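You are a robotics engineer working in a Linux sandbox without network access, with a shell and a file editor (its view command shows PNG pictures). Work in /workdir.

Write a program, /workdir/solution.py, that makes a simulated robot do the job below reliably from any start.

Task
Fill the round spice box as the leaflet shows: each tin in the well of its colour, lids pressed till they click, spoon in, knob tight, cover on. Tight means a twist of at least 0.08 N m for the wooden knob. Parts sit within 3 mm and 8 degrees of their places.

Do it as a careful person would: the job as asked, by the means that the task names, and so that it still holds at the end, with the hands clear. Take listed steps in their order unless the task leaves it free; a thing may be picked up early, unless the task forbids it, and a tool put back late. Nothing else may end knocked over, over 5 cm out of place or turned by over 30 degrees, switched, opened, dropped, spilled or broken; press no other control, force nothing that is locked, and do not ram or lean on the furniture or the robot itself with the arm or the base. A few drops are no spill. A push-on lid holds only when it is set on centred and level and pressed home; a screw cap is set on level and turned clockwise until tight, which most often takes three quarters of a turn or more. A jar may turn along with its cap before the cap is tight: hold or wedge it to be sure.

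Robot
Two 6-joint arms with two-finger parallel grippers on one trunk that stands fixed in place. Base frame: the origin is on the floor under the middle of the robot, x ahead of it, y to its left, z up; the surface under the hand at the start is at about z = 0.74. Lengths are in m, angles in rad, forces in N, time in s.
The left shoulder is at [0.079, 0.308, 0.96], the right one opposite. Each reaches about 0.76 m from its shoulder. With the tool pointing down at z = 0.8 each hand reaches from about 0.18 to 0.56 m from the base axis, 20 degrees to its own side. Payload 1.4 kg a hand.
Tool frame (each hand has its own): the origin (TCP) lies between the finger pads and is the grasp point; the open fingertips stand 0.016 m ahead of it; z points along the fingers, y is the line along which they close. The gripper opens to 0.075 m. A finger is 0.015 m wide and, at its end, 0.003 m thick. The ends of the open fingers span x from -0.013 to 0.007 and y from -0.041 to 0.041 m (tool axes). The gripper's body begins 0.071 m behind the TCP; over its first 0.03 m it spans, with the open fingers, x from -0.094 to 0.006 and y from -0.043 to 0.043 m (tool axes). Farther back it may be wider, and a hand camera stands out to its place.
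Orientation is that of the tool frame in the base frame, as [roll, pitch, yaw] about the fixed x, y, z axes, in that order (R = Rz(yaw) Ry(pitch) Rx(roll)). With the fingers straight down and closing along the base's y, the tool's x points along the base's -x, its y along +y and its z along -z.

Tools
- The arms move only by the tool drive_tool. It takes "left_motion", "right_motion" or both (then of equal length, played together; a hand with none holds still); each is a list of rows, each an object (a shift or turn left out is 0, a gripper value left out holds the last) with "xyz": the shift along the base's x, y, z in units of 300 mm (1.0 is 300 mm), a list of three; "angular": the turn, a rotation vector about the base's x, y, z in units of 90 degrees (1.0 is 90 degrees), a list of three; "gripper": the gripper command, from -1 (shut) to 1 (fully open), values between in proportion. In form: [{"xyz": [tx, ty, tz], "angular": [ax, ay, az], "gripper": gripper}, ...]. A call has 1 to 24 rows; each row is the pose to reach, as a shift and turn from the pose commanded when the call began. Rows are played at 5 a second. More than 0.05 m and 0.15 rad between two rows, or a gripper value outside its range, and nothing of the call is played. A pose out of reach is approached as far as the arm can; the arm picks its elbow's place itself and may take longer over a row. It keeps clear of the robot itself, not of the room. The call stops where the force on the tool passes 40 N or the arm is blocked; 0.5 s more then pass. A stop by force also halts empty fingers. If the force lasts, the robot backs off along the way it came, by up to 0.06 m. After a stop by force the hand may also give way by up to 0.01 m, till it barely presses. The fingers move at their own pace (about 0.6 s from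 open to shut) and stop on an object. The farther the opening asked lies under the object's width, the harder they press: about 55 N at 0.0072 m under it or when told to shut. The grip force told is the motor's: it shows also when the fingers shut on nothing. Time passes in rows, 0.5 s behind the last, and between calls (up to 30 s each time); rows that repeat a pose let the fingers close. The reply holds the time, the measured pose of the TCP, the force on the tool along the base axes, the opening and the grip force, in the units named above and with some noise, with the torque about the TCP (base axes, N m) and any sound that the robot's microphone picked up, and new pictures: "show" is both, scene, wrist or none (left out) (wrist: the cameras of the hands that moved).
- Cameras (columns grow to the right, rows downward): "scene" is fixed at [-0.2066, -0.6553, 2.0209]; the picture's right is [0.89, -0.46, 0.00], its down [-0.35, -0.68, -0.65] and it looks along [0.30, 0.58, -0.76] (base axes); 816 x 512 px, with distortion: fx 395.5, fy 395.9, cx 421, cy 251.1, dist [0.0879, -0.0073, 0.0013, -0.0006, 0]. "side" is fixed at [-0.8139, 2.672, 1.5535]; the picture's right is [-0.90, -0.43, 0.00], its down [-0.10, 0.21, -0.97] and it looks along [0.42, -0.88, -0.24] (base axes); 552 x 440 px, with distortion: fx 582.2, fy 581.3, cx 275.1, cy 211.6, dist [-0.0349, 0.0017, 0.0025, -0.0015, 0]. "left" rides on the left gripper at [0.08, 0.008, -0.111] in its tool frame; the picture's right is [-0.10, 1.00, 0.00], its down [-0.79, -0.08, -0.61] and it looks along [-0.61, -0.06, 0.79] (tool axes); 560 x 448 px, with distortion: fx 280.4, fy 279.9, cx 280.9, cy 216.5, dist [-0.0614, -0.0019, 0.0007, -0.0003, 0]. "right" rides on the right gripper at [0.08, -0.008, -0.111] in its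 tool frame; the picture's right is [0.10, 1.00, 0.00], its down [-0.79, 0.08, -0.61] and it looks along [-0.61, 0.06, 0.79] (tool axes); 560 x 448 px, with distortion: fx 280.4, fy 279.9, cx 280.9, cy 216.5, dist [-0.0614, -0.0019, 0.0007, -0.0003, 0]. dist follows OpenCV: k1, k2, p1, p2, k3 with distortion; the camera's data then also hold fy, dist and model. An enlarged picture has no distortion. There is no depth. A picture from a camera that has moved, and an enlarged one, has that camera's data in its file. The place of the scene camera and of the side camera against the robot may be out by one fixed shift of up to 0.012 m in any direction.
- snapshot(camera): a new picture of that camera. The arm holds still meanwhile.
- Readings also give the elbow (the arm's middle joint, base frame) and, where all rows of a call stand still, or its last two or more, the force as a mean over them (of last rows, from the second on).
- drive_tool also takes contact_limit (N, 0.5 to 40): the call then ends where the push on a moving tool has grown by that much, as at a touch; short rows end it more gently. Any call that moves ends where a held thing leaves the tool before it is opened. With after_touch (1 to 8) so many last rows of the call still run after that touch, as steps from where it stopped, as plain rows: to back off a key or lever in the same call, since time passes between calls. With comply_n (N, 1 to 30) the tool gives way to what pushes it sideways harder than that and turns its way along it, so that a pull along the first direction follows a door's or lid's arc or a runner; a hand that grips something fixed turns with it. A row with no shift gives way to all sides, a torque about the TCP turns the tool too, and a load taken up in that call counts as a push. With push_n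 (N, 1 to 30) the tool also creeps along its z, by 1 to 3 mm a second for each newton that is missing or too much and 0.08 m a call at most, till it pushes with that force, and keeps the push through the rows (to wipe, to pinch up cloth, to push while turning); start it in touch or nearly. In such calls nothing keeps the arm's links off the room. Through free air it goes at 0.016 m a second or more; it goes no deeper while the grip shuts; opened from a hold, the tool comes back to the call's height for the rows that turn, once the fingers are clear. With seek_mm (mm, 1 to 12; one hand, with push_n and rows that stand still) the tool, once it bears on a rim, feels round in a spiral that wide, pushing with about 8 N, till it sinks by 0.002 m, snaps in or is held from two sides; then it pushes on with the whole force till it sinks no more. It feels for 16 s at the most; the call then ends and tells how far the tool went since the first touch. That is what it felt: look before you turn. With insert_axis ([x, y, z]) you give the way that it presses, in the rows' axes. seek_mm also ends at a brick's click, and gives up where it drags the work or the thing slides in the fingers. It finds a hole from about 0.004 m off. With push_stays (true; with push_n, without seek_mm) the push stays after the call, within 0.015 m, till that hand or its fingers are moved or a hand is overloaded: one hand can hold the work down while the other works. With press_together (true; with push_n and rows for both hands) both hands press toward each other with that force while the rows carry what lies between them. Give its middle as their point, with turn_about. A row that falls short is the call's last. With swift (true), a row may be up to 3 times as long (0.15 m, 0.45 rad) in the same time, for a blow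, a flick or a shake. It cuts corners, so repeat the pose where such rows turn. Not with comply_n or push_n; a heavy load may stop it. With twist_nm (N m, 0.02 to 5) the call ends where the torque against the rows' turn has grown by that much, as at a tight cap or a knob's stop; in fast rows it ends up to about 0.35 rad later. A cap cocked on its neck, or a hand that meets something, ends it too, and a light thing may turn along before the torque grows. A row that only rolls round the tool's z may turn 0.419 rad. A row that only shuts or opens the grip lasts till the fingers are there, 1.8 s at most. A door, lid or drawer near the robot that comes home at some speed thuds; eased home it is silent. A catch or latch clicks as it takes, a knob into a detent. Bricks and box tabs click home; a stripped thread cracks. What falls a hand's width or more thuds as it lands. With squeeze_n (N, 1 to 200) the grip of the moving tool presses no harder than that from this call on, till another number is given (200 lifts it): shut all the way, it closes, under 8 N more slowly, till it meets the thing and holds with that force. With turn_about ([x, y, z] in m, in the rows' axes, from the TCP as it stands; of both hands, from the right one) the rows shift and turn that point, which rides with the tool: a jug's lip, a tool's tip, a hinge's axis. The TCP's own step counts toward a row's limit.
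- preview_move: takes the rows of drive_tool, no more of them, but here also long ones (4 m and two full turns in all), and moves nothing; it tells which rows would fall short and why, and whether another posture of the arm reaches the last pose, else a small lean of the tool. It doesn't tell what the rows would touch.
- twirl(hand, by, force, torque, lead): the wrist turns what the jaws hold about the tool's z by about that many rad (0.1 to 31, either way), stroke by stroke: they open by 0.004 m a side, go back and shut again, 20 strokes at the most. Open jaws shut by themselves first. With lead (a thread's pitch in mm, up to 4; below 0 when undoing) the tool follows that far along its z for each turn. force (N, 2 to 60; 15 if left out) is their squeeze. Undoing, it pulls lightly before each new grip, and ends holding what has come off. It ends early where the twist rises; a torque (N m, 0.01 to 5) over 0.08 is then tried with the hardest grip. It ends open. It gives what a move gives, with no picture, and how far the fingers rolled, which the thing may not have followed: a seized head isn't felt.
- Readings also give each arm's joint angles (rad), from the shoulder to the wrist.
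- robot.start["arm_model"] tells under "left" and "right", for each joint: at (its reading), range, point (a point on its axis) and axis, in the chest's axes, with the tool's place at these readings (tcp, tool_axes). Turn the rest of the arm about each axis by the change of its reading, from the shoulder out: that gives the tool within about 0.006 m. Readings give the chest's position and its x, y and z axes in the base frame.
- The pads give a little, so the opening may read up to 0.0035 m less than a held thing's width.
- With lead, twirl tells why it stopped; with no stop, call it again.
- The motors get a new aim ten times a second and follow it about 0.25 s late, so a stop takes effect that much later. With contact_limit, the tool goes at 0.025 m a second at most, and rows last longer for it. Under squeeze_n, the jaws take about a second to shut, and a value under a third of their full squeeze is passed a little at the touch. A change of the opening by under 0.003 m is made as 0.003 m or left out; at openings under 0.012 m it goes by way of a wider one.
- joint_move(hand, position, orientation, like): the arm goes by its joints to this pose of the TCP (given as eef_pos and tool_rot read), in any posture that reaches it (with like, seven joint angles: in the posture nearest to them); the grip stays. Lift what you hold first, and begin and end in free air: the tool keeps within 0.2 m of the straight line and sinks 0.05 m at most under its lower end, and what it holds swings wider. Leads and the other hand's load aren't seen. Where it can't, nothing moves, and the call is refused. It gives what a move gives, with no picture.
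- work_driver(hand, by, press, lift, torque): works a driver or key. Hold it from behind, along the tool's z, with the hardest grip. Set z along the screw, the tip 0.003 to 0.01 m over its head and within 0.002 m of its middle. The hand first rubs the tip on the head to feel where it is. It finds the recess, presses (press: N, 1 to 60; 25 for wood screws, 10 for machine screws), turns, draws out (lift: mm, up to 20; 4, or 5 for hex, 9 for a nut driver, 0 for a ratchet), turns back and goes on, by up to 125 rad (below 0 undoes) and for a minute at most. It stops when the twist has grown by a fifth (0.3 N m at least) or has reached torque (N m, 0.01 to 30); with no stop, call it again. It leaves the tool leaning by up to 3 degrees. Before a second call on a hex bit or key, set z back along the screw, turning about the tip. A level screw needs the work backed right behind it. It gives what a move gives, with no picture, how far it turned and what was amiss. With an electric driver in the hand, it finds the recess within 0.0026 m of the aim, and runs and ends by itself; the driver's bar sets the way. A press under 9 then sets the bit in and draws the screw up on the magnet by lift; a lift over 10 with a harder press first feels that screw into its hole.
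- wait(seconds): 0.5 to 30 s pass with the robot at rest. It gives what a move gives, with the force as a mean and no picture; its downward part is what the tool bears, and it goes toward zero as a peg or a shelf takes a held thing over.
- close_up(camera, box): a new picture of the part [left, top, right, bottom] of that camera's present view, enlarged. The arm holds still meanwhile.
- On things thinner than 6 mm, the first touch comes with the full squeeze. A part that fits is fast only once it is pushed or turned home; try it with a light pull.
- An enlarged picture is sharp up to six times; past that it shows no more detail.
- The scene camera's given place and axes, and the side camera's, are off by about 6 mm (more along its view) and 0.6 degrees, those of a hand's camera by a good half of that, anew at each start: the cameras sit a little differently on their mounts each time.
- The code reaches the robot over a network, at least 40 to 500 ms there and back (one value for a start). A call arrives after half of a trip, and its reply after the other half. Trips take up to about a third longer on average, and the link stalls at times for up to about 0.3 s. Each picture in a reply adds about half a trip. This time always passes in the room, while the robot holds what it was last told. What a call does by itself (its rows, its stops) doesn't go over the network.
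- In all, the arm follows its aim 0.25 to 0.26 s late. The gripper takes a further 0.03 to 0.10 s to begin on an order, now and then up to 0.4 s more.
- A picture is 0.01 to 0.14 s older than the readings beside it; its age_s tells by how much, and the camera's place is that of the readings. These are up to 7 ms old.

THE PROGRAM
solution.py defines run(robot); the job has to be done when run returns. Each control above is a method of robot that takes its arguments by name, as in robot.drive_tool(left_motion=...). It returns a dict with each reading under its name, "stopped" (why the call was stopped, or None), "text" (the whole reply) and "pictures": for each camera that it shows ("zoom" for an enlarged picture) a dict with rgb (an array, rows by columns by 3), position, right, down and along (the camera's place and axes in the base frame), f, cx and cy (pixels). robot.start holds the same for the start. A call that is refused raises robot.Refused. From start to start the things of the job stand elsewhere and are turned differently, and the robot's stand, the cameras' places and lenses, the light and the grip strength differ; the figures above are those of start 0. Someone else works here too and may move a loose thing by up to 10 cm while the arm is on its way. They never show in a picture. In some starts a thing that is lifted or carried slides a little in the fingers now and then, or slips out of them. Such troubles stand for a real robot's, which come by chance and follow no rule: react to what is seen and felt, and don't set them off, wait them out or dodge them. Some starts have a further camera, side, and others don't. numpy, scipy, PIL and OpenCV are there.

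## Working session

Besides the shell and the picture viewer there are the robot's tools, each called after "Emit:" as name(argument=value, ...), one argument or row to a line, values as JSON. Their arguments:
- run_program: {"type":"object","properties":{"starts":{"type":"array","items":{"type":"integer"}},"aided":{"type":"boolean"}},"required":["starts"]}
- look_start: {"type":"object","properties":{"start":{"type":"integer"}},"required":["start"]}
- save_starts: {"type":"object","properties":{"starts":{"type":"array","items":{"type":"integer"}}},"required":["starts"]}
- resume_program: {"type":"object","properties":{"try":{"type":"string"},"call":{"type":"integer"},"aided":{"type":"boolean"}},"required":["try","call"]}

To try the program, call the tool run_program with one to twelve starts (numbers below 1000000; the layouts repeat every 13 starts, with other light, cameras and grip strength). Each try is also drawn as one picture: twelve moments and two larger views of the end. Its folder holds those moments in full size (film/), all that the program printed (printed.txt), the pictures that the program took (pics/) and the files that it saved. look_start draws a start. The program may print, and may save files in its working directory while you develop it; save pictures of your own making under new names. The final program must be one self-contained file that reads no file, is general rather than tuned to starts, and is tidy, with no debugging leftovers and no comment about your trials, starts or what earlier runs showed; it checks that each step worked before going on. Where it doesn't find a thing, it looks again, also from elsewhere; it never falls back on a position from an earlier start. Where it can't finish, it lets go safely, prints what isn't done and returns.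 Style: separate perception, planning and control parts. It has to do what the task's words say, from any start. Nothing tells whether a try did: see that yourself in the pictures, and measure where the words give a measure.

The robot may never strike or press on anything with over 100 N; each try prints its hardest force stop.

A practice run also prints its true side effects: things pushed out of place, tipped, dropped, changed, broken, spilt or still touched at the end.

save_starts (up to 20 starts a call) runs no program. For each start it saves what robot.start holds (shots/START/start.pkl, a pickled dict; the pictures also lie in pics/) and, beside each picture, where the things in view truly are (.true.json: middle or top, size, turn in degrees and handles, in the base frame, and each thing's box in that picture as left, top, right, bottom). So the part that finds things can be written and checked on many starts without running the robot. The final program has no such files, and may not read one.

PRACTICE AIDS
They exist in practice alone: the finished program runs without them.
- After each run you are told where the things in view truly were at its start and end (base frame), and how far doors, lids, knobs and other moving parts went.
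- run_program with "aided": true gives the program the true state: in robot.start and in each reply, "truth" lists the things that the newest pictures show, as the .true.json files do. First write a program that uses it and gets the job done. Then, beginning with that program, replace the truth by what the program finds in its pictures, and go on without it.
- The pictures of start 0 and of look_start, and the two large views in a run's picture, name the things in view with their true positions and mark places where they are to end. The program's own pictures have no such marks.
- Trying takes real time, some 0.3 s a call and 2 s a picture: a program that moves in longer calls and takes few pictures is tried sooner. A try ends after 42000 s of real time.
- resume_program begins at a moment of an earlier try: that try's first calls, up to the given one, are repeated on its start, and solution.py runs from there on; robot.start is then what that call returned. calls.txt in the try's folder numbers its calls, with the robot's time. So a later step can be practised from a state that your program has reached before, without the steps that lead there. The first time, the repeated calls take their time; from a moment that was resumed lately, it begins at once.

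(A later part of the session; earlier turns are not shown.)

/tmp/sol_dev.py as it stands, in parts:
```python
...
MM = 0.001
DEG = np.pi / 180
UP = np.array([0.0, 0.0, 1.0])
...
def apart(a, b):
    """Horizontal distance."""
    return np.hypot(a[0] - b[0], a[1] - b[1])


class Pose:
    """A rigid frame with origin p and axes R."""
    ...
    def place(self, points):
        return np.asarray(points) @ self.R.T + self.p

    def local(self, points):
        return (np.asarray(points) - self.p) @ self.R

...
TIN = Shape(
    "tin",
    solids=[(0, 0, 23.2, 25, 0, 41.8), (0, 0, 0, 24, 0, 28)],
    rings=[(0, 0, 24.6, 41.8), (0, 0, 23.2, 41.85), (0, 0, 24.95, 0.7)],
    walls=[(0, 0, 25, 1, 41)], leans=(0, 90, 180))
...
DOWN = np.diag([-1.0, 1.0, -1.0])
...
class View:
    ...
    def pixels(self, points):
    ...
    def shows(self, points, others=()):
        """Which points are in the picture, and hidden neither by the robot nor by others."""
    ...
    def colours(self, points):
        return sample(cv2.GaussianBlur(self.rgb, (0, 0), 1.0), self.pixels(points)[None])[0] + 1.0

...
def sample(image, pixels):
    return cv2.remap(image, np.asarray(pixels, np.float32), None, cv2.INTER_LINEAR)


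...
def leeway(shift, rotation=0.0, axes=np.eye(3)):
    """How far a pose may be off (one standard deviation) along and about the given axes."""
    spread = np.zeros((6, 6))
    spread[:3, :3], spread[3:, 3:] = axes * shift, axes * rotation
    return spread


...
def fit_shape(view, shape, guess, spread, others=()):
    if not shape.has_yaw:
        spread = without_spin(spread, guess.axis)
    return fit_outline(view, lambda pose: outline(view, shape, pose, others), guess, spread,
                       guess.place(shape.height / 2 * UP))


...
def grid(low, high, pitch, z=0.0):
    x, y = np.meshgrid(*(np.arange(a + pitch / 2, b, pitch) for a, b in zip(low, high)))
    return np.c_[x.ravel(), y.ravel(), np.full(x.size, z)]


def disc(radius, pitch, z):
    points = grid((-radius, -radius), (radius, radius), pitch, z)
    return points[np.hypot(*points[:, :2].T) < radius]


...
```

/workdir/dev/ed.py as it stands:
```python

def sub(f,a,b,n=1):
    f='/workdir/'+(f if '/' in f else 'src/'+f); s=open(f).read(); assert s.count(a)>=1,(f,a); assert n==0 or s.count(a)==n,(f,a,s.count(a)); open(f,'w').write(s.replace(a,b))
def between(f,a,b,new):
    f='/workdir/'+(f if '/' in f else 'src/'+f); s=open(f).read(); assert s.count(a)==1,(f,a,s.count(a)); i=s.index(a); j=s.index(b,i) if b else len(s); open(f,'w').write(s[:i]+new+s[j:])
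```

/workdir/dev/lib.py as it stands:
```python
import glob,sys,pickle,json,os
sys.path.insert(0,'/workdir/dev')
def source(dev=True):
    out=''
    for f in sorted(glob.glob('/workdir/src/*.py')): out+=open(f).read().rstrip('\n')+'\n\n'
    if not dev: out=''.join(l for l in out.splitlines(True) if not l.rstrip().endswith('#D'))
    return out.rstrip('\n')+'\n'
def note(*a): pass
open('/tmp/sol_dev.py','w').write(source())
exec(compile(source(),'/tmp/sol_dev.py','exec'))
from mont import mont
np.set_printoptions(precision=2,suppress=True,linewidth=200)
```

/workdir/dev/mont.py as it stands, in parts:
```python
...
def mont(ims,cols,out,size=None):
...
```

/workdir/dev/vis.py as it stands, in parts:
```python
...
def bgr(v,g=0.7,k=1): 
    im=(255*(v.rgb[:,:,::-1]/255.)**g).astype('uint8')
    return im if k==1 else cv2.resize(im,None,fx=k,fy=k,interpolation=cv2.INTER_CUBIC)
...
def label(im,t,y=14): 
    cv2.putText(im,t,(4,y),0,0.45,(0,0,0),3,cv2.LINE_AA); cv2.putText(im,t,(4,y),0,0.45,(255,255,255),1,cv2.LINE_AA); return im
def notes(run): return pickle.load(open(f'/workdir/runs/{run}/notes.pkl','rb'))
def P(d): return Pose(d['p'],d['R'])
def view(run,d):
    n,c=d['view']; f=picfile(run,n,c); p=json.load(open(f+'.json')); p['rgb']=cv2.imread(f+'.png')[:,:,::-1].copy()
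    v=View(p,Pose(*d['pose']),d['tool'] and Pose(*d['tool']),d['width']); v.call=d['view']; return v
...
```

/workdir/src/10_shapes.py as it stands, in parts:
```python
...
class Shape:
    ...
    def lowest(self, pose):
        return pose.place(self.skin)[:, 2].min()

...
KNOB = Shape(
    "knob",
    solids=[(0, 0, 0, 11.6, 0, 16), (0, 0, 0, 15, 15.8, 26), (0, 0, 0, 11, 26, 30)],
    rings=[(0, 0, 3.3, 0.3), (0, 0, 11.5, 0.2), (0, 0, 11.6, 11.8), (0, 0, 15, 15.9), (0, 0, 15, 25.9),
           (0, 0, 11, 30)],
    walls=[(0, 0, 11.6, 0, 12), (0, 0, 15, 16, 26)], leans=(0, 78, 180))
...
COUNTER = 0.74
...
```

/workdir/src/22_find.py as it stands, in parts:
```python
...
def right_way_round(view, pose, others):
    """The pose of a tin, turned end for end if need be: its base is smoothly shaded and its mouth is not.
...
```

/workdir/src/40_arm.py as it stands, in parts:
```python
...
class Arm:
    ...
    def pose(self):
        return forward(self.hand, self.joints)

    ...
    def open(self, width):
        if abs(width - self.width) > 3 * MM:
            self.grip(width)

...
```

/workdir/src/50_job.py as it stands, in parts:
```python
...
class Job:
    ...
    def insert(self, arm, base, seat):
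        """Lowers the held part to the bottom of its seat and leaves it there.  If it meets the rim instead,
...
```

View /workdir/runs/041_start196/film.png

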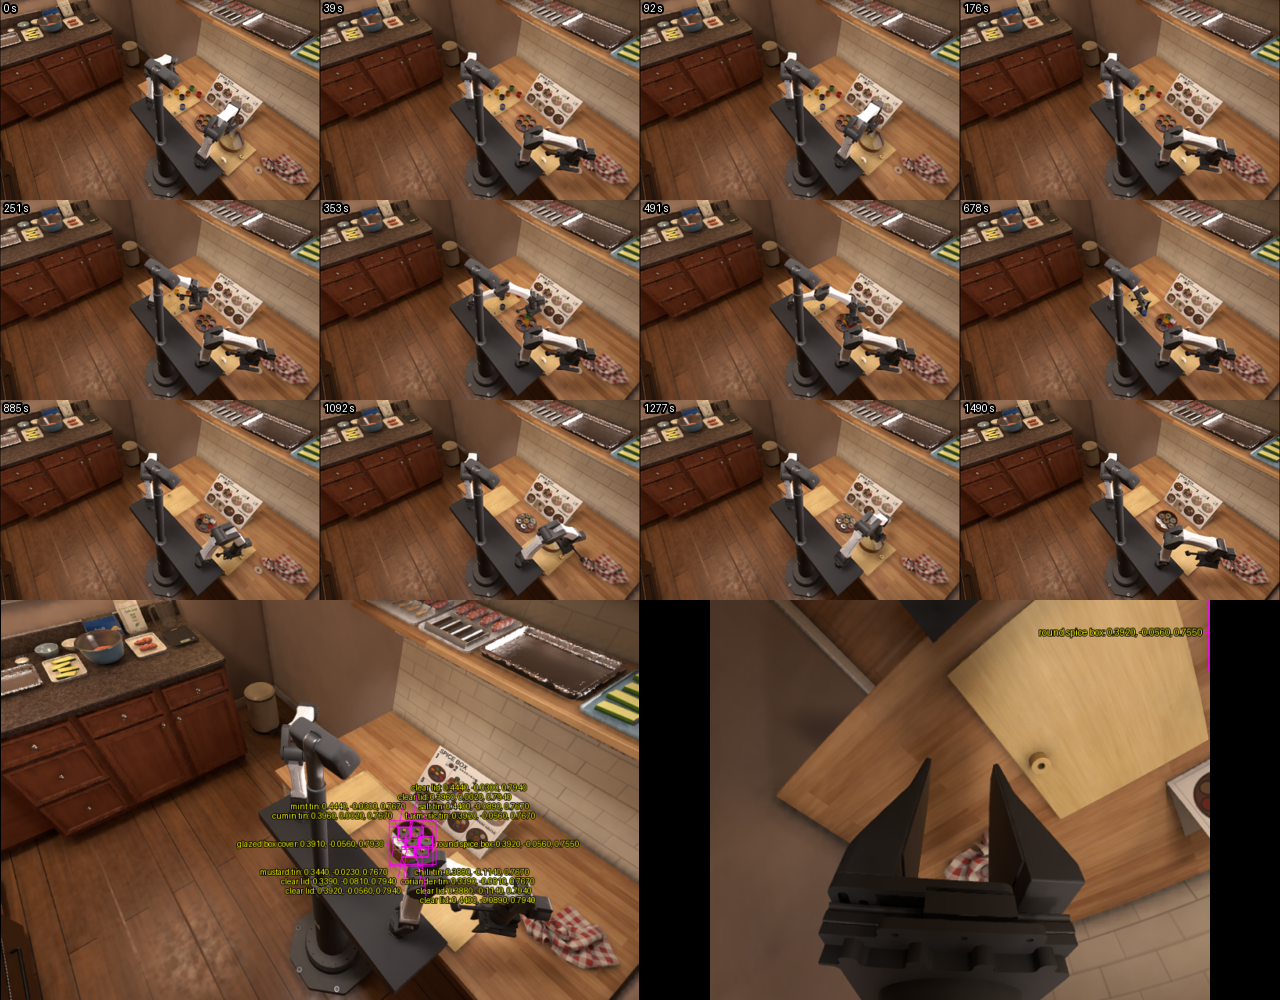

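```bash
cd /workdir && cat src/22_find.py
```

```text
SEARCHED = np.array([[0.12, -0.8], [0.92, 0.8]])   # corners of the part of the counter in reach
SURE = 0.62                                         # the match from which a fit is believed
SPICES = {"turmeric": (150, 100, 22), "chili": (130, 42, 28), "salt": (150, 128, 108),
          "mint": (48, 68, 33), "cumin": (145, 66, 20), "mustard": (48, 39, 30),
          "coriander": (48, 64, 88)}


def grid(low, high, pitch, z=0.0):
    x, y = np.meshgrid(*(np.arange(a + pitch / 2, b, pitch) for a, b in zip(low, high)))
    return np.c_[x.ravel(), y.ravel(), np.full(x.size, z)]


def disc(radius, pitch, z):
    points = grid((-radius, -radius), (radius, radius), pitch, z)
    return points[np.hypot(*points[:, :2].T) < radius]


PLACES = np.array([place for place in grid(*SEARCHED, 0.03, COUNTER) if place[0] > 0.18
                   and min(apart(place, base) for base in ARM_BASE.values()) < 0.75])


def clarity(view):
    """How surely the view shows a part at each of the places."""
    part = np.array([0.027 * level(k * np.pi / 3) + k % 2 * 0.04 * UP for k in range(6)])
    shown = view.shows((PLACES[:, None] + part).reshape(-1, 3)).reshape(len(PLACES), -1).all(1)
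    return shown * np.interp(np.linalg.norm(PLACES - view.pose.p, axis=1), (0.4, 0.7), (0.75, 0))


def rests(shape, fallen):
    """The poses in which a part may rest at the origin of the counter: upright, or else fallen over.
    A fallen tin may also lean against something, or stand on it."""
    place = (COUNTER + 3 * MM) * UP
    if not fallen:
        return [shape.resting(place)]
    poses = [pose for lean in shape.leans[1:] for pose in shape.restings(place, lean)]
    if shape is TIN:
        poses += [*TIN.restings(place, 45 * DEG), TIN.resting(place + 36 * MM * UP)]
    return poses


def scan(view, shape, poses, blur=1, area=SEARCHED):
    """Where the view may show that shape in one of the poses, shifted over an area of the counter.
    Gives (score, pose), best first."""
    tile = 0.08
    places, scores, kinds = [], [], []
    for centre, rest in product(grid(*area, tile), poses):
        pose = rest.moved(centre)
        scale = view.scale(pose.p)
        if not 400 < scale < 2500 or not view.inside(pose.p, -0.7 * tile * scale):
            continue
        eye = pose.local(view.pose.p)
        points, along = shape.edges(eye, max(3 / scale, shape.radius / 6))
        keep = ~behind_tubes(points, eye, shape.solids, 0.35 * MM)
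        points, along = pose.place(points[keep]), along[keep] @ pose.R.T
        shifts = grid((-tile / 2,) * 2, (tile / 2,) * 2, min(4 * MM * blur, 1.7 * blur / scale))
        places.append(centre + shifts)
        scores.append(support(view, points + shifts[:, None], edge_normals(view, points, along), blur,
                              all_round=True))
        kinds += [rest] * len(shifts)
    found = []
    if places:
        places, scores = np.vstack(places), np.concatenate(scores)
        while len(found) < 14 and scores.max() > 0:
            best = scores.argmax()
            found.append((scores[best], kinds[best].moved(places[best])))
            scores[apart(places.T, places[best]) < max(shape.radius, 0.02)] = 0
    return found


def right_way_round(view, pose, others):
    """The pose of a tin, turned end for end if need be: its base is smoothly shaded and its mouth is not.
    None if the view doesn't tell, as when light falls into the mouth and only wall or only spice shows."""
    eye, flipped = pose.local(view.pose.p) - TIN.height / 2 * UP, pose @ Pose(TIN.height * UP, DOWN)
    facing, averted = (pose, flipped) if eye[2] > 0 else (flipped, pose)
    end = disc(20 * MM, MM, TIN.height)
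    shown = view.shows(facing.place(end), others)
    flattest, steepest = (0.35, 1.0) if np.sin(pose.lean) > 0.8 else (0.5, 0.86)
    if not flattest < abs(eye[2]) / np.linalg.norm(eye) < steepest or shown.mean() < 0.7:
        return None
    x, y = end[shown, :2].T / TIN.radius
    light = np.log(view.colours(facing.place(end[shown])).sum(1))
    shading = np.c_[x * x, x * y, y * y, x, y, np.ones(len(x))]
    uneven = np.abs(light - shading @ np.linalg.lstsq(shading, light, rcond=None)[0]).mean()
    note("uneven", uneven)  #D
    return facing if uneven > 0.056 else averted


def fit_loose(view, shape, pose, others, shift=6 * MM, askew=False):
    """Fits a part that rests near the pose.  A lid may lie askew, and a tin that may, either way round."""
    askew = askew or shape is LID or np.sin(pose.lean) > 0.1
    pose = fit_shape(view, shape, pose, leeway(shift, (7 if askew else 1) * DEG), others).pose
    if shape is TIN and askew:
        pose = right_way_round(view, pose, others) or pose
    return fit_shape(view, shape, pose, leeway(1.5 * MM, 1.5 * DEG), others)


def fit_nearest(view, thing, searches, others):
    """Fits a part by ever wider searches, each a guess and its leeway, until a fit is good.  A later
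    one has to be clearly better, for it is easily drawn to the bolder edges of something else."""
    best = Fit(thing.pose)
    for guess, spread in searches:
        if best.match < 0.7:
            fit = fit_shape(view, thing.shape, guess, spread, others)
            fit = fit_shape(view, thing.shape, fit.pose, spread / 3, others)
            best = fit if fit.match > 1.15 * best.match else best
    return best


def fit_held(views, thing, others):
    """Fits a part between the fingers, where it may have slid or swung, in the last of the views."""
    if thing.shape is SPOON:
        return fit_held_spoon(views, views[-1].tool.inverse() @ thing.pose)
    spread = leeway(np.array([2, 1, 2]) * MM, np.array([1, 4, 1]) * DEG, views[-1].tool.R)
    return fit_nearest(views[-1], thing, [(thing.pose, k * spread) for k in (0.3, 1, 2.5)], others)


def fit_held_spoon(views, in_hand):
    """The spoon is slim and faint, so only its swing about the pinch is fitted, to all views at once.
    A swing counts by how much it beats those round it, since a soft shadow suits many alike."""
    swings, scores = grid((-4, -14), (4, 14), 0.2) * DEG, []
    for view in views:
        points, along = outline(view, SPOON_END, view.tool @ in_hand, pitch=3)
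        if len(points) < 12:
            return Fit(views[-1].tool @ in_hand)
        placings = points + np.cross(swings[:, None] @ view.tool.R.T, points - view.tool.place(PINCH))
        score = support(view, placings, edge_normals(view, points, along), 1, all_round=True)
        scores.append(score - gaussian_filter1d(score.reshape(140, 40), 12, axis=0, mode="nearest").ravel())
    best = np.argmax(np.sum(scores, 0) - np.sum((swings / (20 * DEG)) ** 2, 1))
    return Fit(views[-1].tool @ Pose(PINCH, turn(swings[best])) @ Pose(-PINCH) @ in_hand,
               min(1.0, np.mean(scores, 0)[best] / 0.45))


def fit_seated(view, thing, depth, others):
    """Fits a part in its seat of that depth, or stuck on its way in.  The spoon is too loose to stick."""
    if thing.shape is SPOON:
        return fit_shape(view, SPOON, thing.pose, leeway(0.4 * MM, np.array([0.7, 0.7, 3]) * DEG), others)
    searches = [(thing.pose.raised(share * depth), leeway(size * MM, 1.5 * size * DEG))
                for share, size in ((0, 0.7), (0, 2), (0.5, 4), (1, 4))]
    return fit_nearest(view, thing, searches, others)


def sits(fit, seat):
    return (fit.match > 0.53 and np.linalg.norm(fit.pose.p - seat.p) < 2.8 * MM
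            and fit.pose.axis @ seat.axis > np.cos(5 * DEG))


def believable(view, shape, fit, others):
    """Whether a fit shows most of a part, with edges all round, in a pose in which it can rest."""
    if fit.count <= max(40, 0.6 * len(outline(View(view.picture, view.pose), shape, fit.pose)[0])):
        return False
    if shape is TIN and fit.pose.lean > TOPPLED and right_way_round(view, fit.pose, others) is None:
        return False
    points, along = outline(view, shape, fit.pose, others)
    evenly = np.unique(view.pixels(points) // 6, axis=0, return_index=True)[1]
    points, normals = points[evenly], edge_normals(view, points, along)[evenly]
    offset, clear = nearest_edges(view, points, normals, 1.5)
    note("believe", shape, fit, np.mean(clear * (np.abs(offset) < 1)), support(view, points[None], normals, 1, all_round=True)[0])  #D
    needed = 0.72 if shape is TIN and np.sin(fit.pose.lean) > 0.17 else 0.53    # side-on, it is like any corner
    return (np.abs(shape.leans - fit.pose.lean).min() < {TIN: 45, LID: 35}.get(shape, 15) * DEG
            and np.mean(clear * (np.abs(offset) < 1)) > needed
            and support(view, points[None], normals, 1, all_round=True) > 0.5)


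def identify(view, guess, others, askew):
    """The part that the view shows where one is guessed: that one, or another of about its size."""
    guesses, ray = [guess], guess.middle - view.pose.p
    for shape, lean in (TIN, 0), (HOLDER, 0), (KNOB, 0), (KNOB, np.pi), (LID, 0):
        middle = view.pose.p + ray * (COUNTER + 3 * MM + shape.height / 2 - view.pose.p[2]) / ray[2]
        if guess.shape is not COVER and (shape is not guess.shape or abs(guess.pose.lean - lean) > DEG):
            guesses.append(Thing(shape, shape.resting(middle - shape.height / 2 * UP, lean)))
    best_match, best = SURE, None
    for thing in guesses:
        fit = fit_loose(view, thing.shape, thing.pose, others, askew=askew and thing.shape is TIN)
        if fit.match > best_match and believable(view, thing.shape, fit, others):
            best_match, best = fit.match, Thing(thing.shape, fit.pose)
    if best is not None and best.shape is TIN:
        best.colour = tin_colour(view, best.pose, others)
    return best if best is None or best.shape is not TIN or best.colour is not None else None


def tin_colour(view, pose, others):
    """The colour of a tin's wall near the rim, above its label."""
    wall = np.array([radius * MM * level(angle) + z * MM * UP for radius in (23, 25.2)
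                     for z in (35, 37, 39) for angle in np.linspace(0, 2 * np.pi, 40)])
    wall = pose.place(wall[~behind_tubes(wall, pose.local(view.pose.p), TIN.solids, 0.0)])
    wall = wall[view.shows(wall, others)]
    return np.median(view.colours(wall), 0) if len(wall) > 30 else None


def well_colours(views):
    """The colour of each well's floor, from views given with the box's pose in them."""
    floor = disc(21 * MM, 3 * MM, 0.8 * MM)
    samples = [[np.full(3, 128.0)] for _ in WELL_SEATS]
    for view, pose in views:
        for found, seat in zip(samples, WELL_SEATS):
            points = (pose @ seat).place(floor)
            found.extend(view.colours(points)[view.shows(points, [Thing(BOX, pose)])])
    return [np.median(found, 0) for found in samples]


def colour_gaps(colours, others):
    """Squared differences between colours, mostly by hue."""
    def traits(rgb):
        total = np.sum(rgb, 1, keepdims=True)
        return np.c_[np.diff(rgb, axis=1) / total, 0.08 * np.log(total)]

    return ((traits(np.array(colours))[:, None] - traits(np.array(others))) ** 2).sum(2)


def name_colours(colours):
    """A different spice for each colour."""
    return [list(SPICES)[k] for k in
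            linear_sum_assignment(colour_gaps(colours, list(SPICES.values())))[1]]


def roughness(views, places):
    """How strong the edges are that the views show round each place; infinite if none shows it."""
    rings = np.array([radius * level(angle) for radius in (0.012, 0.024, 0.036)
                      for angle in np.linspace(0, 2 * np.pi, 12, endpoint=False)])
    spread = np.array([np.ptp(view.probe(view.warmth, places[:, None] + rings), axis=1)
                       for view in views])
    return np.ma.median(np.ma.masked_invalid(spread), 0).filled(np.inf)


def spot_box(view):
    """The fit of the box, up to sixths of a turn."""
    guesses = [found for yaw in (0, 15, 30, 45)
               for found in scan(view, BOX, [Pose(COUNTER * UP, turn(yaw * DEG * UP))], 3)[:2]]
    guesses.sort(key=lambda found: -found[0])
    return max((fit_shape(view, BOX, pose, leeway(10 * MM, 3.5 * DEG)) for _, pose in guesses[:4]),
               key=lambda fit: fit.match * fit.count, default=Fit(Pose()))


def sixths(pose):
    """The poses of the box that differ only in where the spoon's hole is."""
    return [pose @ Pose(R=turn(k * 60 * DEG * UP)) for k in range(6)]


def true_sixth(views):
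    """Which of the sixths has the spoon's dark hole, from views given with the box's pose in them."""
    light = []
    for view, pose in views:
        holes = np.array([turned.place(np.r_[SPOON_HOLE, 29] * MM) for turned in sixths(pose)])
        light.append(np.where(view.shows(holes), view.colours(holes).sum(1), np.inf))
    return np.median(light, 0).argmin()


def spot_moved(view, base, parts, others):
    """The best fit of a box or cover within a hand's width of where it was.  The cover may have fallen
    onto something."""
    area = base.pose.p[:2] + [[-0.12], [0.12]]
    if base.shape is COVER:
        fits = [fit_loose(view, COVER, pose, others, 10 * MM, askew=True)
                for lean, rise in product((0, 8, 16), (3, 30, 60)) for _, pose in
                scan(view, COVER, COVER.restings((COUNTER + rise * MM) * UP, lean * DEG), 3, area)[:1]]
    else:
        fits = [fit_assembly(view, base, parts, pose.moved(0, yaw * DEG * UP), leeway(6 * MM, 3 * DEG), others)
                for _, pose in scan(view, BOX, [Pose(base.pose.p * UP, base.pose.R)], 3, area)[:2]
                for yaw in range(-27, 28, 9)]
    return max((fit for fit in fits if fit.count > 150 and (base.shape is COVER or lies_flat(fit.pose))),
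               key=lambda fit: fit.match, default=Fit(base.pose))


def lies_flat(pose):
    return pose.lean < 5 * DEG and abs(pose.p[2] - COUNTER - 4 * MM) < 16 * MM


def spot_leaflet(views, box):
    """The pose of the leaflet behind the box: an outline with white paper inside it."""
    sides = list(zip(SHEET, np.roll(SHEET, -1, 0)))
    border = np.vstack([np.linspace(a, b, 18)[1:-1] for a, b in sides])
    outward = np.repeat([(a + b) / 2 - SHEET.mean(0) for a, b in sides], 16, 0)
    outward /= np.linalg.norm(outward, axis=1, keepdims=True)
    best = Pose(box.p + (0.22, 0, 0))
    for span, pitch in (0.15, 12 * MM), (12 * MM, 3 * MM):
        places, found = grid(best.p[:2] - span, best.p[:2] + span, pitch, COUNTER), []
        for yaw in best.yaw + 3 * np.arange(-span, span, pitch):
            outer, inner = (places[:, None] + (border + way * (3 * MM + pitch / 2) * outward) @ turn(yaw * UP).T
                            for way in (1, -1))
            steps = [view.probe(view.warmth, outer) - view.probe(view.warmth, inner) for view in views]
            score = np.nansum(np.clip(steps, -0.15, 0.15), (0, 2))
            found.append((score.max(), Pose(places[score.argmax()], turn(yaw * UP))))
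        best = max(found, key=lambda item: item[0])[1]
    return best


def solve_offsets(sightings, box):
    """The offsets of each arm's joints and the turn of its camera that make all sightings agree.

    A sighting is (hand, joint readings, pose of the box in the tool frame).  Also gives the box."""
    spread = np.r_[np.tile([0.5, 0.4, 0.4, 2.2, 2.2, 2.2, 0.4, 0.4, 0.4], 2) * DEG, 0.05, 0.05, 1.0]

    def unpack(u):
        x = u * spread
        errors = {hand: (part[:6], Pose(PINCH - turn(part[6:]) @ PINCH, turn(part[6:])))
                  for hand, part in zip(ARM_BASE, (x[:9], x[9:18]))}
        return errors, Pose((*(box.p[:2] + x[18:20]), COUNTER), turn((box.yaw + x[20]) * UP))

    def misfit(u):
        errors, pose = unpack(u)
        parts = [u]
        for hand, joints, seen in sightings:
            found = forward(hand, joints + errors[hand][0]) @ errors[hand][1] @ seen
            parts += [(found.p - pose.p) / MM, turn_of(found.R @ pose.R.T) / (0.3 * DEG)]
        return np.concatenate(parts)

    return unpack(least_squares(misfit, np.zeros(21), loss="soft_l1", f_scale=2.5).x)
```

```bash
cd /workdir && cat dev/pics.py; python dev/log.py 041_start197 0 130 discover | grep knob
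```

```text
import sys; sys.path.insert(0,'/workdir/dev')
from vis import *
def draw(run,call,tag,k=1.0,which=-1,dotted=True):
    n=[n for n in notes(run) if n[0]==call and n[1]==tag][which]; v=view(run,n[2]); im=bgr(v,0.7,k)
    if tag=='discover':
        if n[6]: dots(im,v,*outline(v,SH[n[6]['shape']],P(n[6]),(),8/k),k)
        return label(im,f'{call} {n[3]} {n[4]:.2f}')
    if tag=='look': return label(im,f'{call}')
    if tag=='knob': return label(im,f'{call}')
    sh=SH[n[3]['shape']]
    if dotted: dots(im,v,*outline(v,sh,P(n[4]),[TH(t) for t in n[5]+n[6]] if tag=='base' else (),10/k),k)
    return label(im,f"{run[4:]} {call} {tag} m{n[4]['match']:.2f} n{n[4]['count']}")
if __name__=='__main__':
    ims=[]
    for a in sys.argv[2:]:
        r,c,t,*w=a.split(':'); ims.append(draw(r,int(c),t,which=int(w[0]) if w else -1))
    mont(ims,int(sys.argv[1]),'v/a.png',(400,320) if int(sys.argv[1])>3 else None)
43 discover knob 0.52 [272.8 401.5 754.4] knob
66 discover knob 0.44 [464.5 182.2 743. ] lid
78 discover knob 0.42 [ 588.8 -596.6  743. ] None
```

```bash
cd /workdir && python dev/pics.py 4 041_start197:43:discover 041_start197:78:discover 041_start197:437:inspect 041_start197:452:discover 041_start197:458:inspect 041_start197:479:discover 041_start196:253:discover 041_start196:257:inspect 041_start196:259:discover 041_start196:270:discover 041_start196:274:inspect 041_start196:281:inspect; python - <<'E'
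import sys; sys.path.insert(0,'/workdir/dev')
from vis import *
for run,cs in (('041_start197',(43,78,452,479)),('041_start196',(253,257,259,260,270,274,276,281,293))):
  for n in notes(run):
    if n[0] in cs and n[1] in('believe',): print(run,n[0],n[2],'m %.2f n %d'%(n[3]['match'],n[3]['count']),'clear %.2f sup %.2f'%(n[4],n[5]),(n[3]['p']/MM).round(),'%.0f'%(P(n[3]).lean/DEG))
    if n[0] in cs and n[1]=='uneven': print(run,n[0],'uneven %.3f'%n[2])
E
```

```text
041_start197 43 knob m 0.70 n 137 clear 0.59 sup 0.70 [272. 412. 772.] 85
041_start197 452 knob m 0.70 n 102 clear 0.66 sup 0.53 [751.  -8. 754.] 68
041_start197 479 knob m 0.88 n 132 clear 0.88 sup 0.84 [ 610. -612.  748.] 74
041_start196 253 tin m 0.65 n 229 clear 0.65 sup 0.97 [313. 129. 743.] 0
041_start196 270 tin m 0.65 n 333 clear 0.68 sup 1.02 [310. 128. 742.] 1
041_start196 276 uneven 0.026
041_start196 276 uneven 0.026
041_start196 276 tin m 0.83 n 210 clear 0.82 sup 1.18 [310. 126. 780.] 180
```

View /workdir/v/a.png

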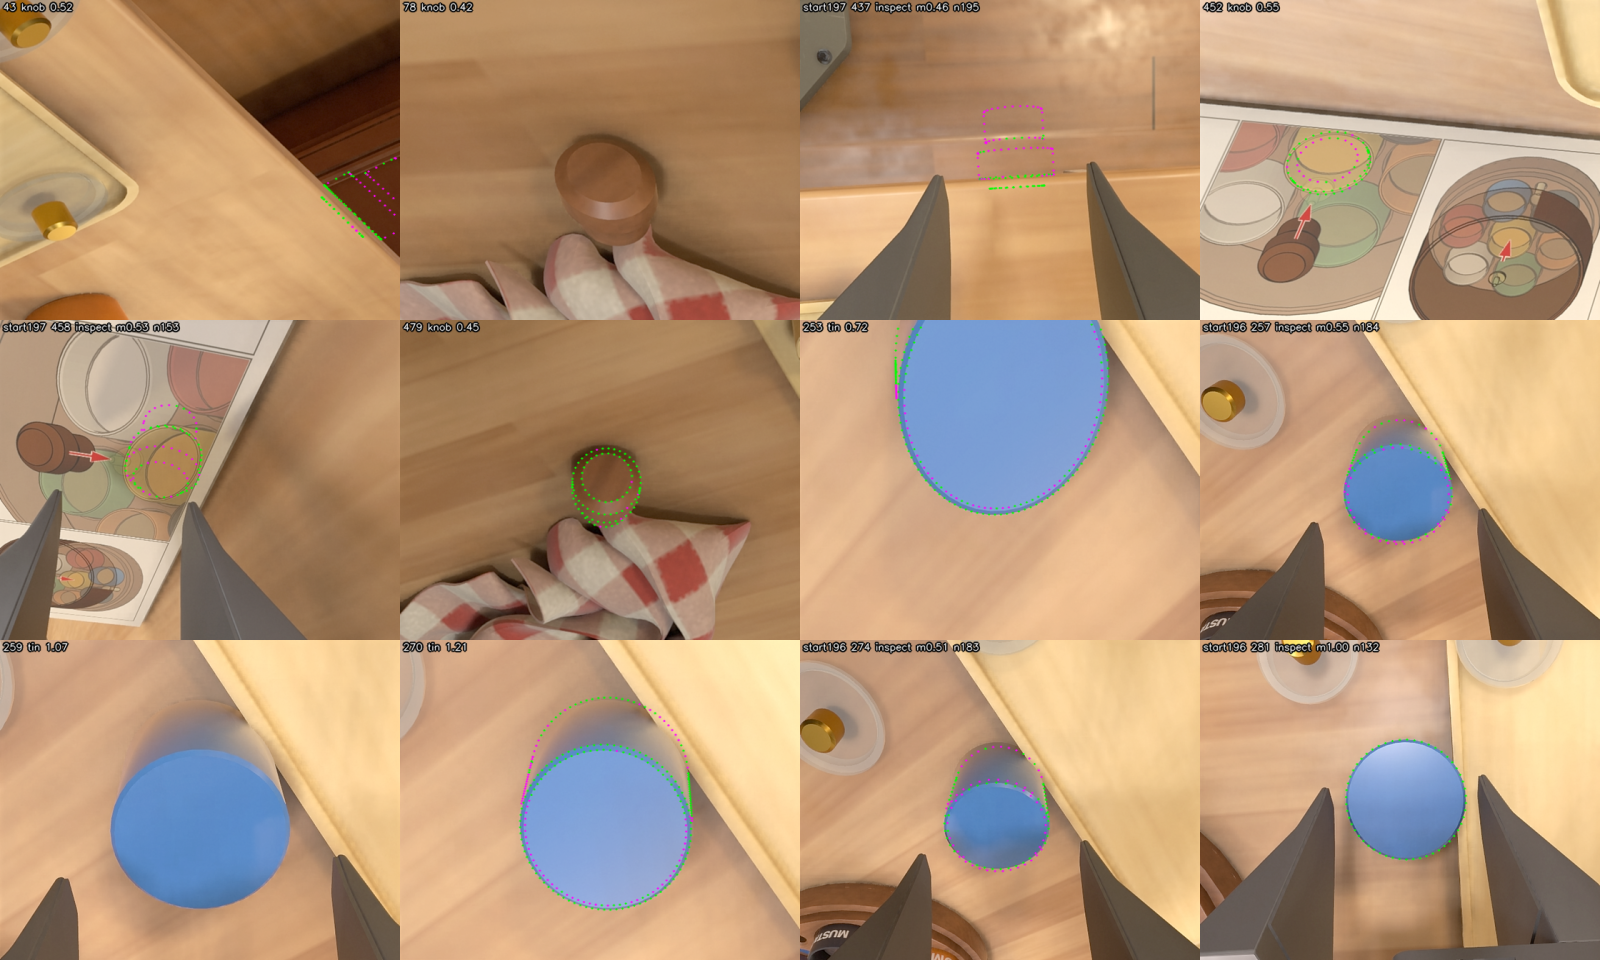

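```bash
cd /workdir && ls dev; grep -n "SHEET\|LEAFLET" src/10_shapes.py; grep -n "^TIN\|^KNOB" -A6 src/10_shapes.py; cat > /tmp/k.py <<'E'
import sys; sys.path.insert(0,'/workdir/dev')
from vis import *
rows=[]
for d in sorted(glob.glob('/workdir/runs/0[34]*')):
    run=os.path.basename(d)
    if run[:3] not in('032','033','034','035','038','041'): continue
    try: N=notes(run)
    except Exception: continue
    g=[n for n in N if n[1]=='gripped' and n[5]['shape']=='knob' and n[3]>0.02]
    if not g: continue
    true=P(g[0][5]).place(KNOB.height/2*UP)
    last={}
    for n in N:
        if n[0]>=g[0][0]: break
        if n[1]=='believe' and n[2]=='knob': last[tuple(n[3]['p'].round(5))]=n
        if n[1]=='discover' and n[6] and n[6]['shape']=='knob':
            b=last.get(tuple(n[6]['p'].round(5)))
            if b is None: continue
            mid=P(n[6]).place(KNOB.height/2*UP)
            rows.append((apart(mid,true)<0.04,b[3]['match'],b[4],b[5],b[3]['count'],P(n[6]).lean/DEG,(KNOB.lowest(P(n[6]))-COUNTER)/MM,apart(mid,true)/MM,run,n[0]))
for r in sorted(rows): print('%d m%.2f c%.2f s%.2f n%d lean %.0f z %.0f d %.0f %s %d'%r)
E
python /tmp/k.py
```

```text
aimlog.py
base.py
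bind.py
bowl.py
bowl2.py
boxfit.py
build.py
cal.py
calpics.py
chain.py
cover.py
dbg.py
ed.py
ends.py
ev.py
events.py
filled.py
fing.py
fric.py
hook.py
kin.py
knobpics.py
leaf.py
leaflets.pkl
lib.py
log.py
map.py
meas.py
mont.py
openend.py
pics.py
plans.py
plant.pkl
plant.py
play.py
refine.py
reid.py
replan.py
robust.py
spoonfit.py
spoonfit2.py
spoonridge.py
spoons.py
stats.py
stiff.py
t1.py
tumble.py
vis.py
x_body.py
x_cover.py
x_dither.py
x_drop.py
x_end.py
x_job.py
x_knob.py
x_over.py
x_rest.py
x_spoon.py
x_survey.py
126:SHEET = table([(0, -211, 0), (0, 211, 0), (150, 211, 260), (150, -211, 260)], 3)
127:LEAFLET = np.array([(-0.866, 0, 0.5, 0), (0, 1, 0, -0.211), (0, -1, 0, -0.211), (1, 0, 0, -0.15)])
87:TIN = Shape(
88-    "tin",
89-    solids=[(0, 0, 23.2, 25, 0, 41.8), (0, 0, 0, 24, 0, 28)],
90-    rings=[(0, 0, 24.6, 41.8), (0, 0, 23.2, 41.85), (0, 0, 24.95, 0.7)],
91-    walls=[(0, 0, 25, 1, 41)], leans=(0, 90, 180))
92-LID = Shape(
93-    "lid",
--
98:KNOB = Shape(
99-    "knob",
100-    solids=[(0, 0, 0, 11.6, 0, 16), (0, 0, 0, 15, 15.8, 26), (0, 0, 0, 11, 26, 30)],
101-    rings=[(0, 0, 3.3, 0.3), (0, 0, 11.5, 0.2), (0, 0, 11.6, 11.8), (0, 0, 15, 15.9), (0, 0, 15, 25.9),
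102-           (0, 0, 11, 30)],
103-    walls=[(0, 0, 11.6, 0, 12), (0, 0, 15, 16, 26)], leans=(0, 78, 180))
104-COVER = Shape(
--
134:KNOB_SEAT = Pose(51 * MM * UP)
135-COVER_SEAT = Pose(22 * MM * UP)
136-
137-
138-@dataclass(eq=False)
139-class Thing:
140-    """A part and where it is believed to be."""
0 m0.70 c0.66 s0.53 n102 lean 68 z 4 d 617 041_start197 452
0 m0.70 c0.65 s0.70 n119 lean 63 z 6 d 500 032_start146 39
0 m0.70 c0.59 s0.70 n137 lean 85 z 19 d 1065 041_start197 43
0 m0.72 c0.69 s0.72 n121 lean 63 z -5 d 460 041_start202 41
1 m0.78 c0.79 s0.73 n148 lean 74 z -2 d 3 033_start158 41
1 m0.78 c0.80 s0.71 n154 lean 1 z -0 d 8 032_start144 86
1 m0.79 c0.79 s0.90 n153 lean 1 z 2 d 1 035_start177 74
1 m0.79 c0.81 s0.94 n167 lean 0 z -2 d 3 035_start177 71
1 m0.79 c0.80 s0.78 n140 lean 0 z -3 d 7 034_start157 88
1 m0.80 c0.81 s0.80 n171 lean 74 z -1 d 1 032_start145 82
1 m0.82 c0.80 s0.91 n214 lean 0 z 5 d 4 041_start199 43
1 m0.82 c0.81 s0.73 n146 lean 74 z -1 d 4 035_start184 43
1 m0.82 c0.83 s0.96 n196 lean 1 z 6 d 1 032_start149 54
1 m0.83 c0.85 s0.77 n143 lean 74 z -2 d 3 034_start171 75
1 m0.85 c0.88 s1.14 n206 lean 0 z 5 d 3 033_start161 46
1 m0.85 c0.85 s1.06 n197 lean 0 z -2 d 5 033_start154 42
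1 m0.85 c0.84 s1.01 n213 lean 0 z 5 d 4 035_start186 43
1 m0.85 c0.85 s0.89 n155 lean 0 z 2 d 7 041_start196 94
1 m0.86 c0.88 s1.03 n210 lean 0 z 0 d 3 034_start156 46
1 m0.86 c0.87 s0.86 n204 lean 1 z 6 d 3 038_start188 53
1 m0.87 c0.87 s0.93 n218 lean 179 z -1 d 1 041_start198 46
1 m0.88 c0.88 s0.84 n132 lean 74 z -3 d 5 041_start197 479
1 m0.88 c0.88 s1.08 n236 lean 179 z 0 d 1 034_start159 76
1 m0.88 c0.89 s0.98 n201 lean 1 z 8 d 3 035_start175 53
1 m0.88 c0.90 s1.16 n201 lean 1 z 5 d 4 041_start201 54
1 m0.88 c0.89 s0.98 n209 lean 1 z -1 d 1 032_start143 47
1 m0.89 c0.87 s0.95 n213 lean 0 z 5 d 6 032_start147 43
1 m0.89 c0.90 s1.08 n207 lean 1 z -3 d 5 038_start190 44
1 m0.89 c0.91 s1.04 n203 lean 0 z -3 d 2 035_start177 43
1 m0.90 c0.94 s1.30 n206 lean 0 z 7 d 2 041_start200 46
1 m0.90 c0.91 s1.09 n224 lean 0 z -1 d 5 035_start179 43
1 m0.90 c0.90 s1.16 n195 lean 1 z -1 d 2 041_start195 84
1 m0.91 c0.93 s1.13 n194 lean 1 z -4 d 3 033_start153 48
1 m0.91 c0.93 s1.08 n201 lean 0 z -0 d 2 035_start181 45
1 m0.91 c0.95 s1.08 n207 lean 179 z -1 d 2 032_start146 66
1 m0.91 c0.94 s1.22 n207 lean 1 z 5 d 3 033_start150 50
1 m0.92 c0.92 s1.09 n190 lean 0 z -2 d 3 038_start193 68
1 m0.92 c0.94 s1.21 n204 lean 0 z -2 d 4 033_start151 45
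1 m0.92 c0.93 s1.23 n199 lean 1 z 6 d 5 038_start191 49
1 m0.93 c0.94 s1.17 n205 lean 1 z 6 d 2 041_start202 51
1 m0.93 c0.94 s1.24 n204 lean 1 z 7 d 3 038_start189 49
1 m0.94 c0.95 s1.21 n193 lean 1 z -0 d 3 035_start180 93
1 m0.94 c0.95 s1.21 n210 lean 0 z -1 d 5 038_start194 41
1 m0.95 c0.96 s1.20 n211 lean 0 z 6 d 1 038_start187 52
1 m0.95 c0.95 s1.18 n206 lean 0 z -1 d 8 034_start168 40
1 m0.96 c0.96 s1.28 n215 lean 0 z 6 d 2 034_start165 40
1 m0.96 c0.96 s1.38 n215 lean 0 z 5 d 0 032_start152 42
1 m0.96 c0.97 s1.20 n192 lean 1 z -3 d 2 038_start192 50
1 m0.96 c0.97 s1.21 n193 lean 0 z 7 d 1 033_start174 46
```

```bash
cd /workdir && python - <<'E'
import sys; sys.path.insert(0,'/workdir/dev')
from ed import *
sub('22_find.py','''    needed = 0.72 if shape is TIN and np.sin(fit.pose.lean) > 0.17 else 0.53    # side-on, it is like any corner
''','''    side_on = shape in (TIN, KNOB) and np.sin(fit.pose.lean) > 0.17     # and so much like any corner
''')
sub('22_find.py','''np.abs(offset) < 1)) > needed''','''np.abs(offset) < 1)) > (0.72 if side_on else 0.53)''')
E
cat dev/ends.py; cat dev/lib.py
```

```text
import sys; sys.path.insert(0,'/workdir/dev')
from vis import *
np.set_printoptions(precision=1,suppress=True,linewidth=220)
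out=[]
for run in sorted(os.listdir('runs')):
    if run<'027' or not os.path.exists(f'runs/{run}/notes.pkl') or not glob.glob(f'runs/{run}/pics/0[1-9]*.png'): continue
    for n in notes(run):
        d=n[6] if n[1]=='discover' else dict(n[4],shape=n[3]['shape']) if n[1]=='inspect' and n[4]['match']>0.62 else None
        if d and d['shape']=='tin' and P(d).lean>60*DEG:
            try: v=view(run,n[2])
            except Exception: continue
            pose=P(d)
            eye, flipped = pose.local(v.pose.p) - TIN.height / 2 * UP, pose @ Pose(TIN.height * UP, DOWN)
            facing = pose if eye[2] > 0 else flipped
            end = facing.place(disc(20 * MM, MM, TIN.height)); shown=v.shows(end)
            if abs(eye[2]) < 0.35 * np.linalg.norm(eye) or shown.mean() < 0.7: continue
            sl=np.sqrt(v.probe(np.hypot(*v.slopes), end[None, shown]))
            g=grid((-.032,-.032),(.032,.032),0.0005,TIN.height)
            px=v.pixels(facing.place(g)).reshape(128,128,2)
            out.append(dict(run=run,call=n[0],ratio=np.percentile(sl,95)/v.grain,im=sample(bgr(v),px),tone=sample(v.tone,px),grain=v.grain,scale=v.scale(pose.p),cos=abs(eye[2])/np.linalg.norm(eye),facing=facing,view=n[2]))
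out.sort(key=lambda o:o['ratio']); pickle.dump(out,open('/tmp/ends.pkl','wb')); print(len(out))
mont([label(label(o['im'].copy(),'%d: %.1f'%(i,o['ratio'])),'%.1f'%(o['scale']/1000),124) for i,o in enumerate(out)],13,'v/a.png',None)
import glob,sys,pickle,json,os
sys.path.insert(0,'/workdir/dev')
def source(dev=True):
    out=''
    for f in sorted(glob.glob('/workdir/src/*.py')): out+=open(f).read().rstrip('\n')+'\n\n'
    if not dev: out=''.join(l for l in out.splitlines(True) if not l.rstrip().endswith('#D'))
    return out.rstrip('\n')+'\n'
def note(*a): pass
open('/tmp/sol_dev.py','w').write(source())
exec(compile(source(),'/tmp/sol_dev.py','exec'))
from mont import mont
np.set_printoptions(precision=2,suppress=True,linewidth=200)
```

```bash
cd /workdir && cat > dev/steep.py <<'E'
import sys; sys.path.insert(0,'/workdir/dev')
from vis import *
out=[]
def unev(v,facing,r):
    end=disc(r*MM,0.7*MM,TIN.height); shown=v.shows(facing.place(end))
    x,y=end[shown,:2].T/TIN.radius; light=np.log(v.colours(facing.place(end[shown])).sum(1))
    A=np.c_[x*x,x*y,y*y,x,y,np.ones(len(x))]; res=light-A@np.linalg.lstsq(A,light,rcond=None)[0]
    return np.abs(res).mean(),np.percentile(np.abs(res),97)
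for run in sorted(os.listdir('runs')):
    if run[:3] not in ('039','040','041','038') : continue
    for n in notes(run):
        d=n[6] if n[1]=='discover' else dict(n[4],shape=n[3]['shape']) if n[1]=='inspect' and n[4]['match']>0.5 else None
        if d and d['shape']=='tin' and np.sin(P(d).lean)<0.8:
            pose=P(d); cam=Pose(*n[2]['pose'])
            eye, flipped = pose.local(cam.p) - TIN.height / 2 * UP, pose @ Pose(TIN.height * UP, DOWN)
            cos=abs(eye[2])/np.linalg.norm(eye)
            if cos<0.86: continue
            try: v=view(run,n[2])
            except Exception: continue
            facing,averted = (pose,flipped) if eye[2] > 0 else (flipped,pose)
            if v.shows(facing.place(disc(20 * MM, MM, TIN.height))).mean()<0.7: continue
            f1=fit_shape(v,TIN,facing,leeway(1.5*MM,1.5*DEG)); f2=fit_shape(v,TIN,averted,leeway(1.5*MM,1.5*DEG))
            g=grid((-.032,-.032),(.032,.032),0.0005,TIN.height); px=v.pixels(facing.place(g)).reshape(128,128,2)
            out.append(dict(run=run,call=n[0],tag=n[1],cos=cos,u20=unev(v,facing,20),u22=unev(v,facing,22),m=(f1.match,f2.match),im=sample(bgr(v),px),facing=facing,view=n[2]))
pickle.dump(out,open('/tmp/steep.pkl','wb')); print(len(out))
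out.sort(key=lambda o:o['u22'][0])
mont([label(label(o['im'].copy(),'%d %.0f %.0f c%.0f'%(i,1000*o['u20'][0],1000*o['u22'][0],100*o['cos'])),'%.2f %.2f'%o['m'],124) for i,o in enumerate(out[:72])],12,'v/a.png',None)
E
time python dev/steep.py
```

```text
79
real	0m23.135s
user	0m43.992s
sys	0m1.514s
```

View /workdir/v/a.png

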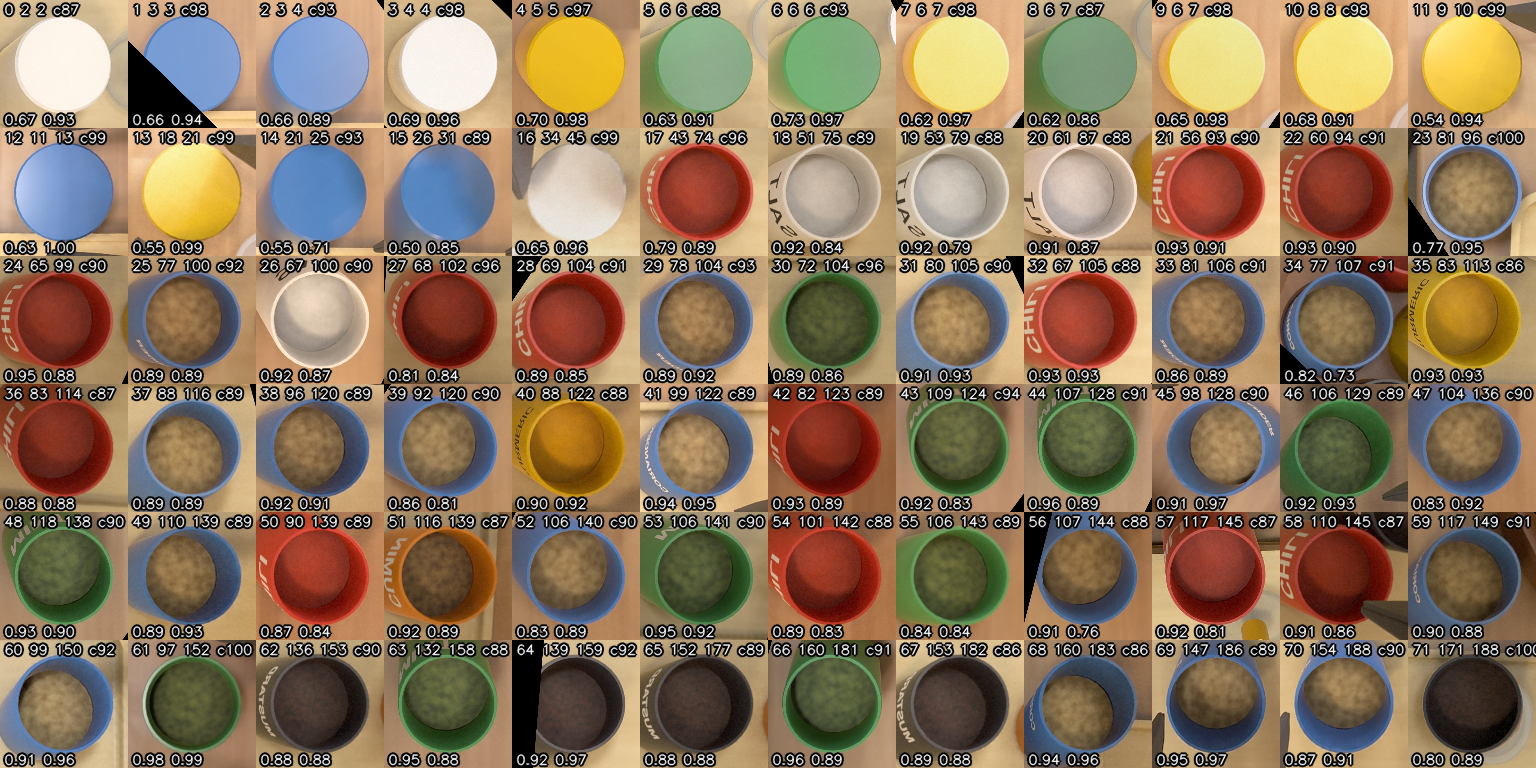

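```bash
cd /workdir && python - <<'E'
import sys; sys.path.insert(0,'/workdir/dev')
from ed import *
sub('22_find.py','''    end = disc(20 * MM, MM, TIN.height)
    shown = view.shows(facing.place(end), others)
    flattest, steepest = (0.35, 1.0) if np.sin(pose.lean) > 0.8 else (0.5, 0.86)
    if not flattest < abs(eye[2]) / np.linalg.norm(eye) < steepest or shown.mean() < 0.7:
''','''    steepness = abs(eye[2]) / np.linalg.norm(eye)
    end = disc((22 if steepness > 0.86 else 20) * MM, MM, TIN.height)
    shown = view.shows(facing.place(end), others)
    flattest, steepest = (0.35, 1.0) if np.sin(pose.lean) > 0.8 else (0.5, 0.97)
    if not flattest < steepness < steepest or shown.mean() < 0.7:
''')
E
cat > /tmp/t.py <<'E'
import sys; sys.path.insert(0,'/workdir/dev')
from vis import *
ims=[]
for run in sorted(os.listdir('runs')):
    if run[:3] not in ('030','031','032','033','035','039','040','041','038') : continue
    try: N=notes(run)
    except Exception: continue
    for n in N:
        d=n[6] if n[1]=='discover' else dict(n[4],shape=n[3]['shape']) if n[1]=='inspect' and n[4]['match']>0.5 else None
        if d and d['shape']=='tin':
            pose=P(d); cam=Pose(*n[2]['pose']); eye=pose.local(cam.p) - TIN.height / 2 * UP
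            cos=abs(eye[2])/np.linalg.norm(eye)
            if cos<0.86: continue
            try: v=view(run,n[2])
            except Exception: continue
            got=[]; import lib; lib.note=lambda *a: got.append(a[1])
            r=right_way_round(v,pose,[])
            if r is None: continue
            facing=pose if eye[2]>0 else pose @ Pose(TIN.height * UP, DOWN)
            g=grid((-.032,-.032),(.032,.032),0.0005,TIN.height); px=v.pixels(facing.place(g)).reshape(128,128,2)
            ims.append((got[0],label(sample(bgr(v),px),'%.0f c%.0f l%.0f'%(1000*got[0],100*cos,pose.lean/DEG))))
ims.sort(key=lambda a:a[0]); print(len(ims))
mont([i for _,i in ims[:36]],12,'v/a.png',None)
E
python /tmp/t.py
```

```text
184
```

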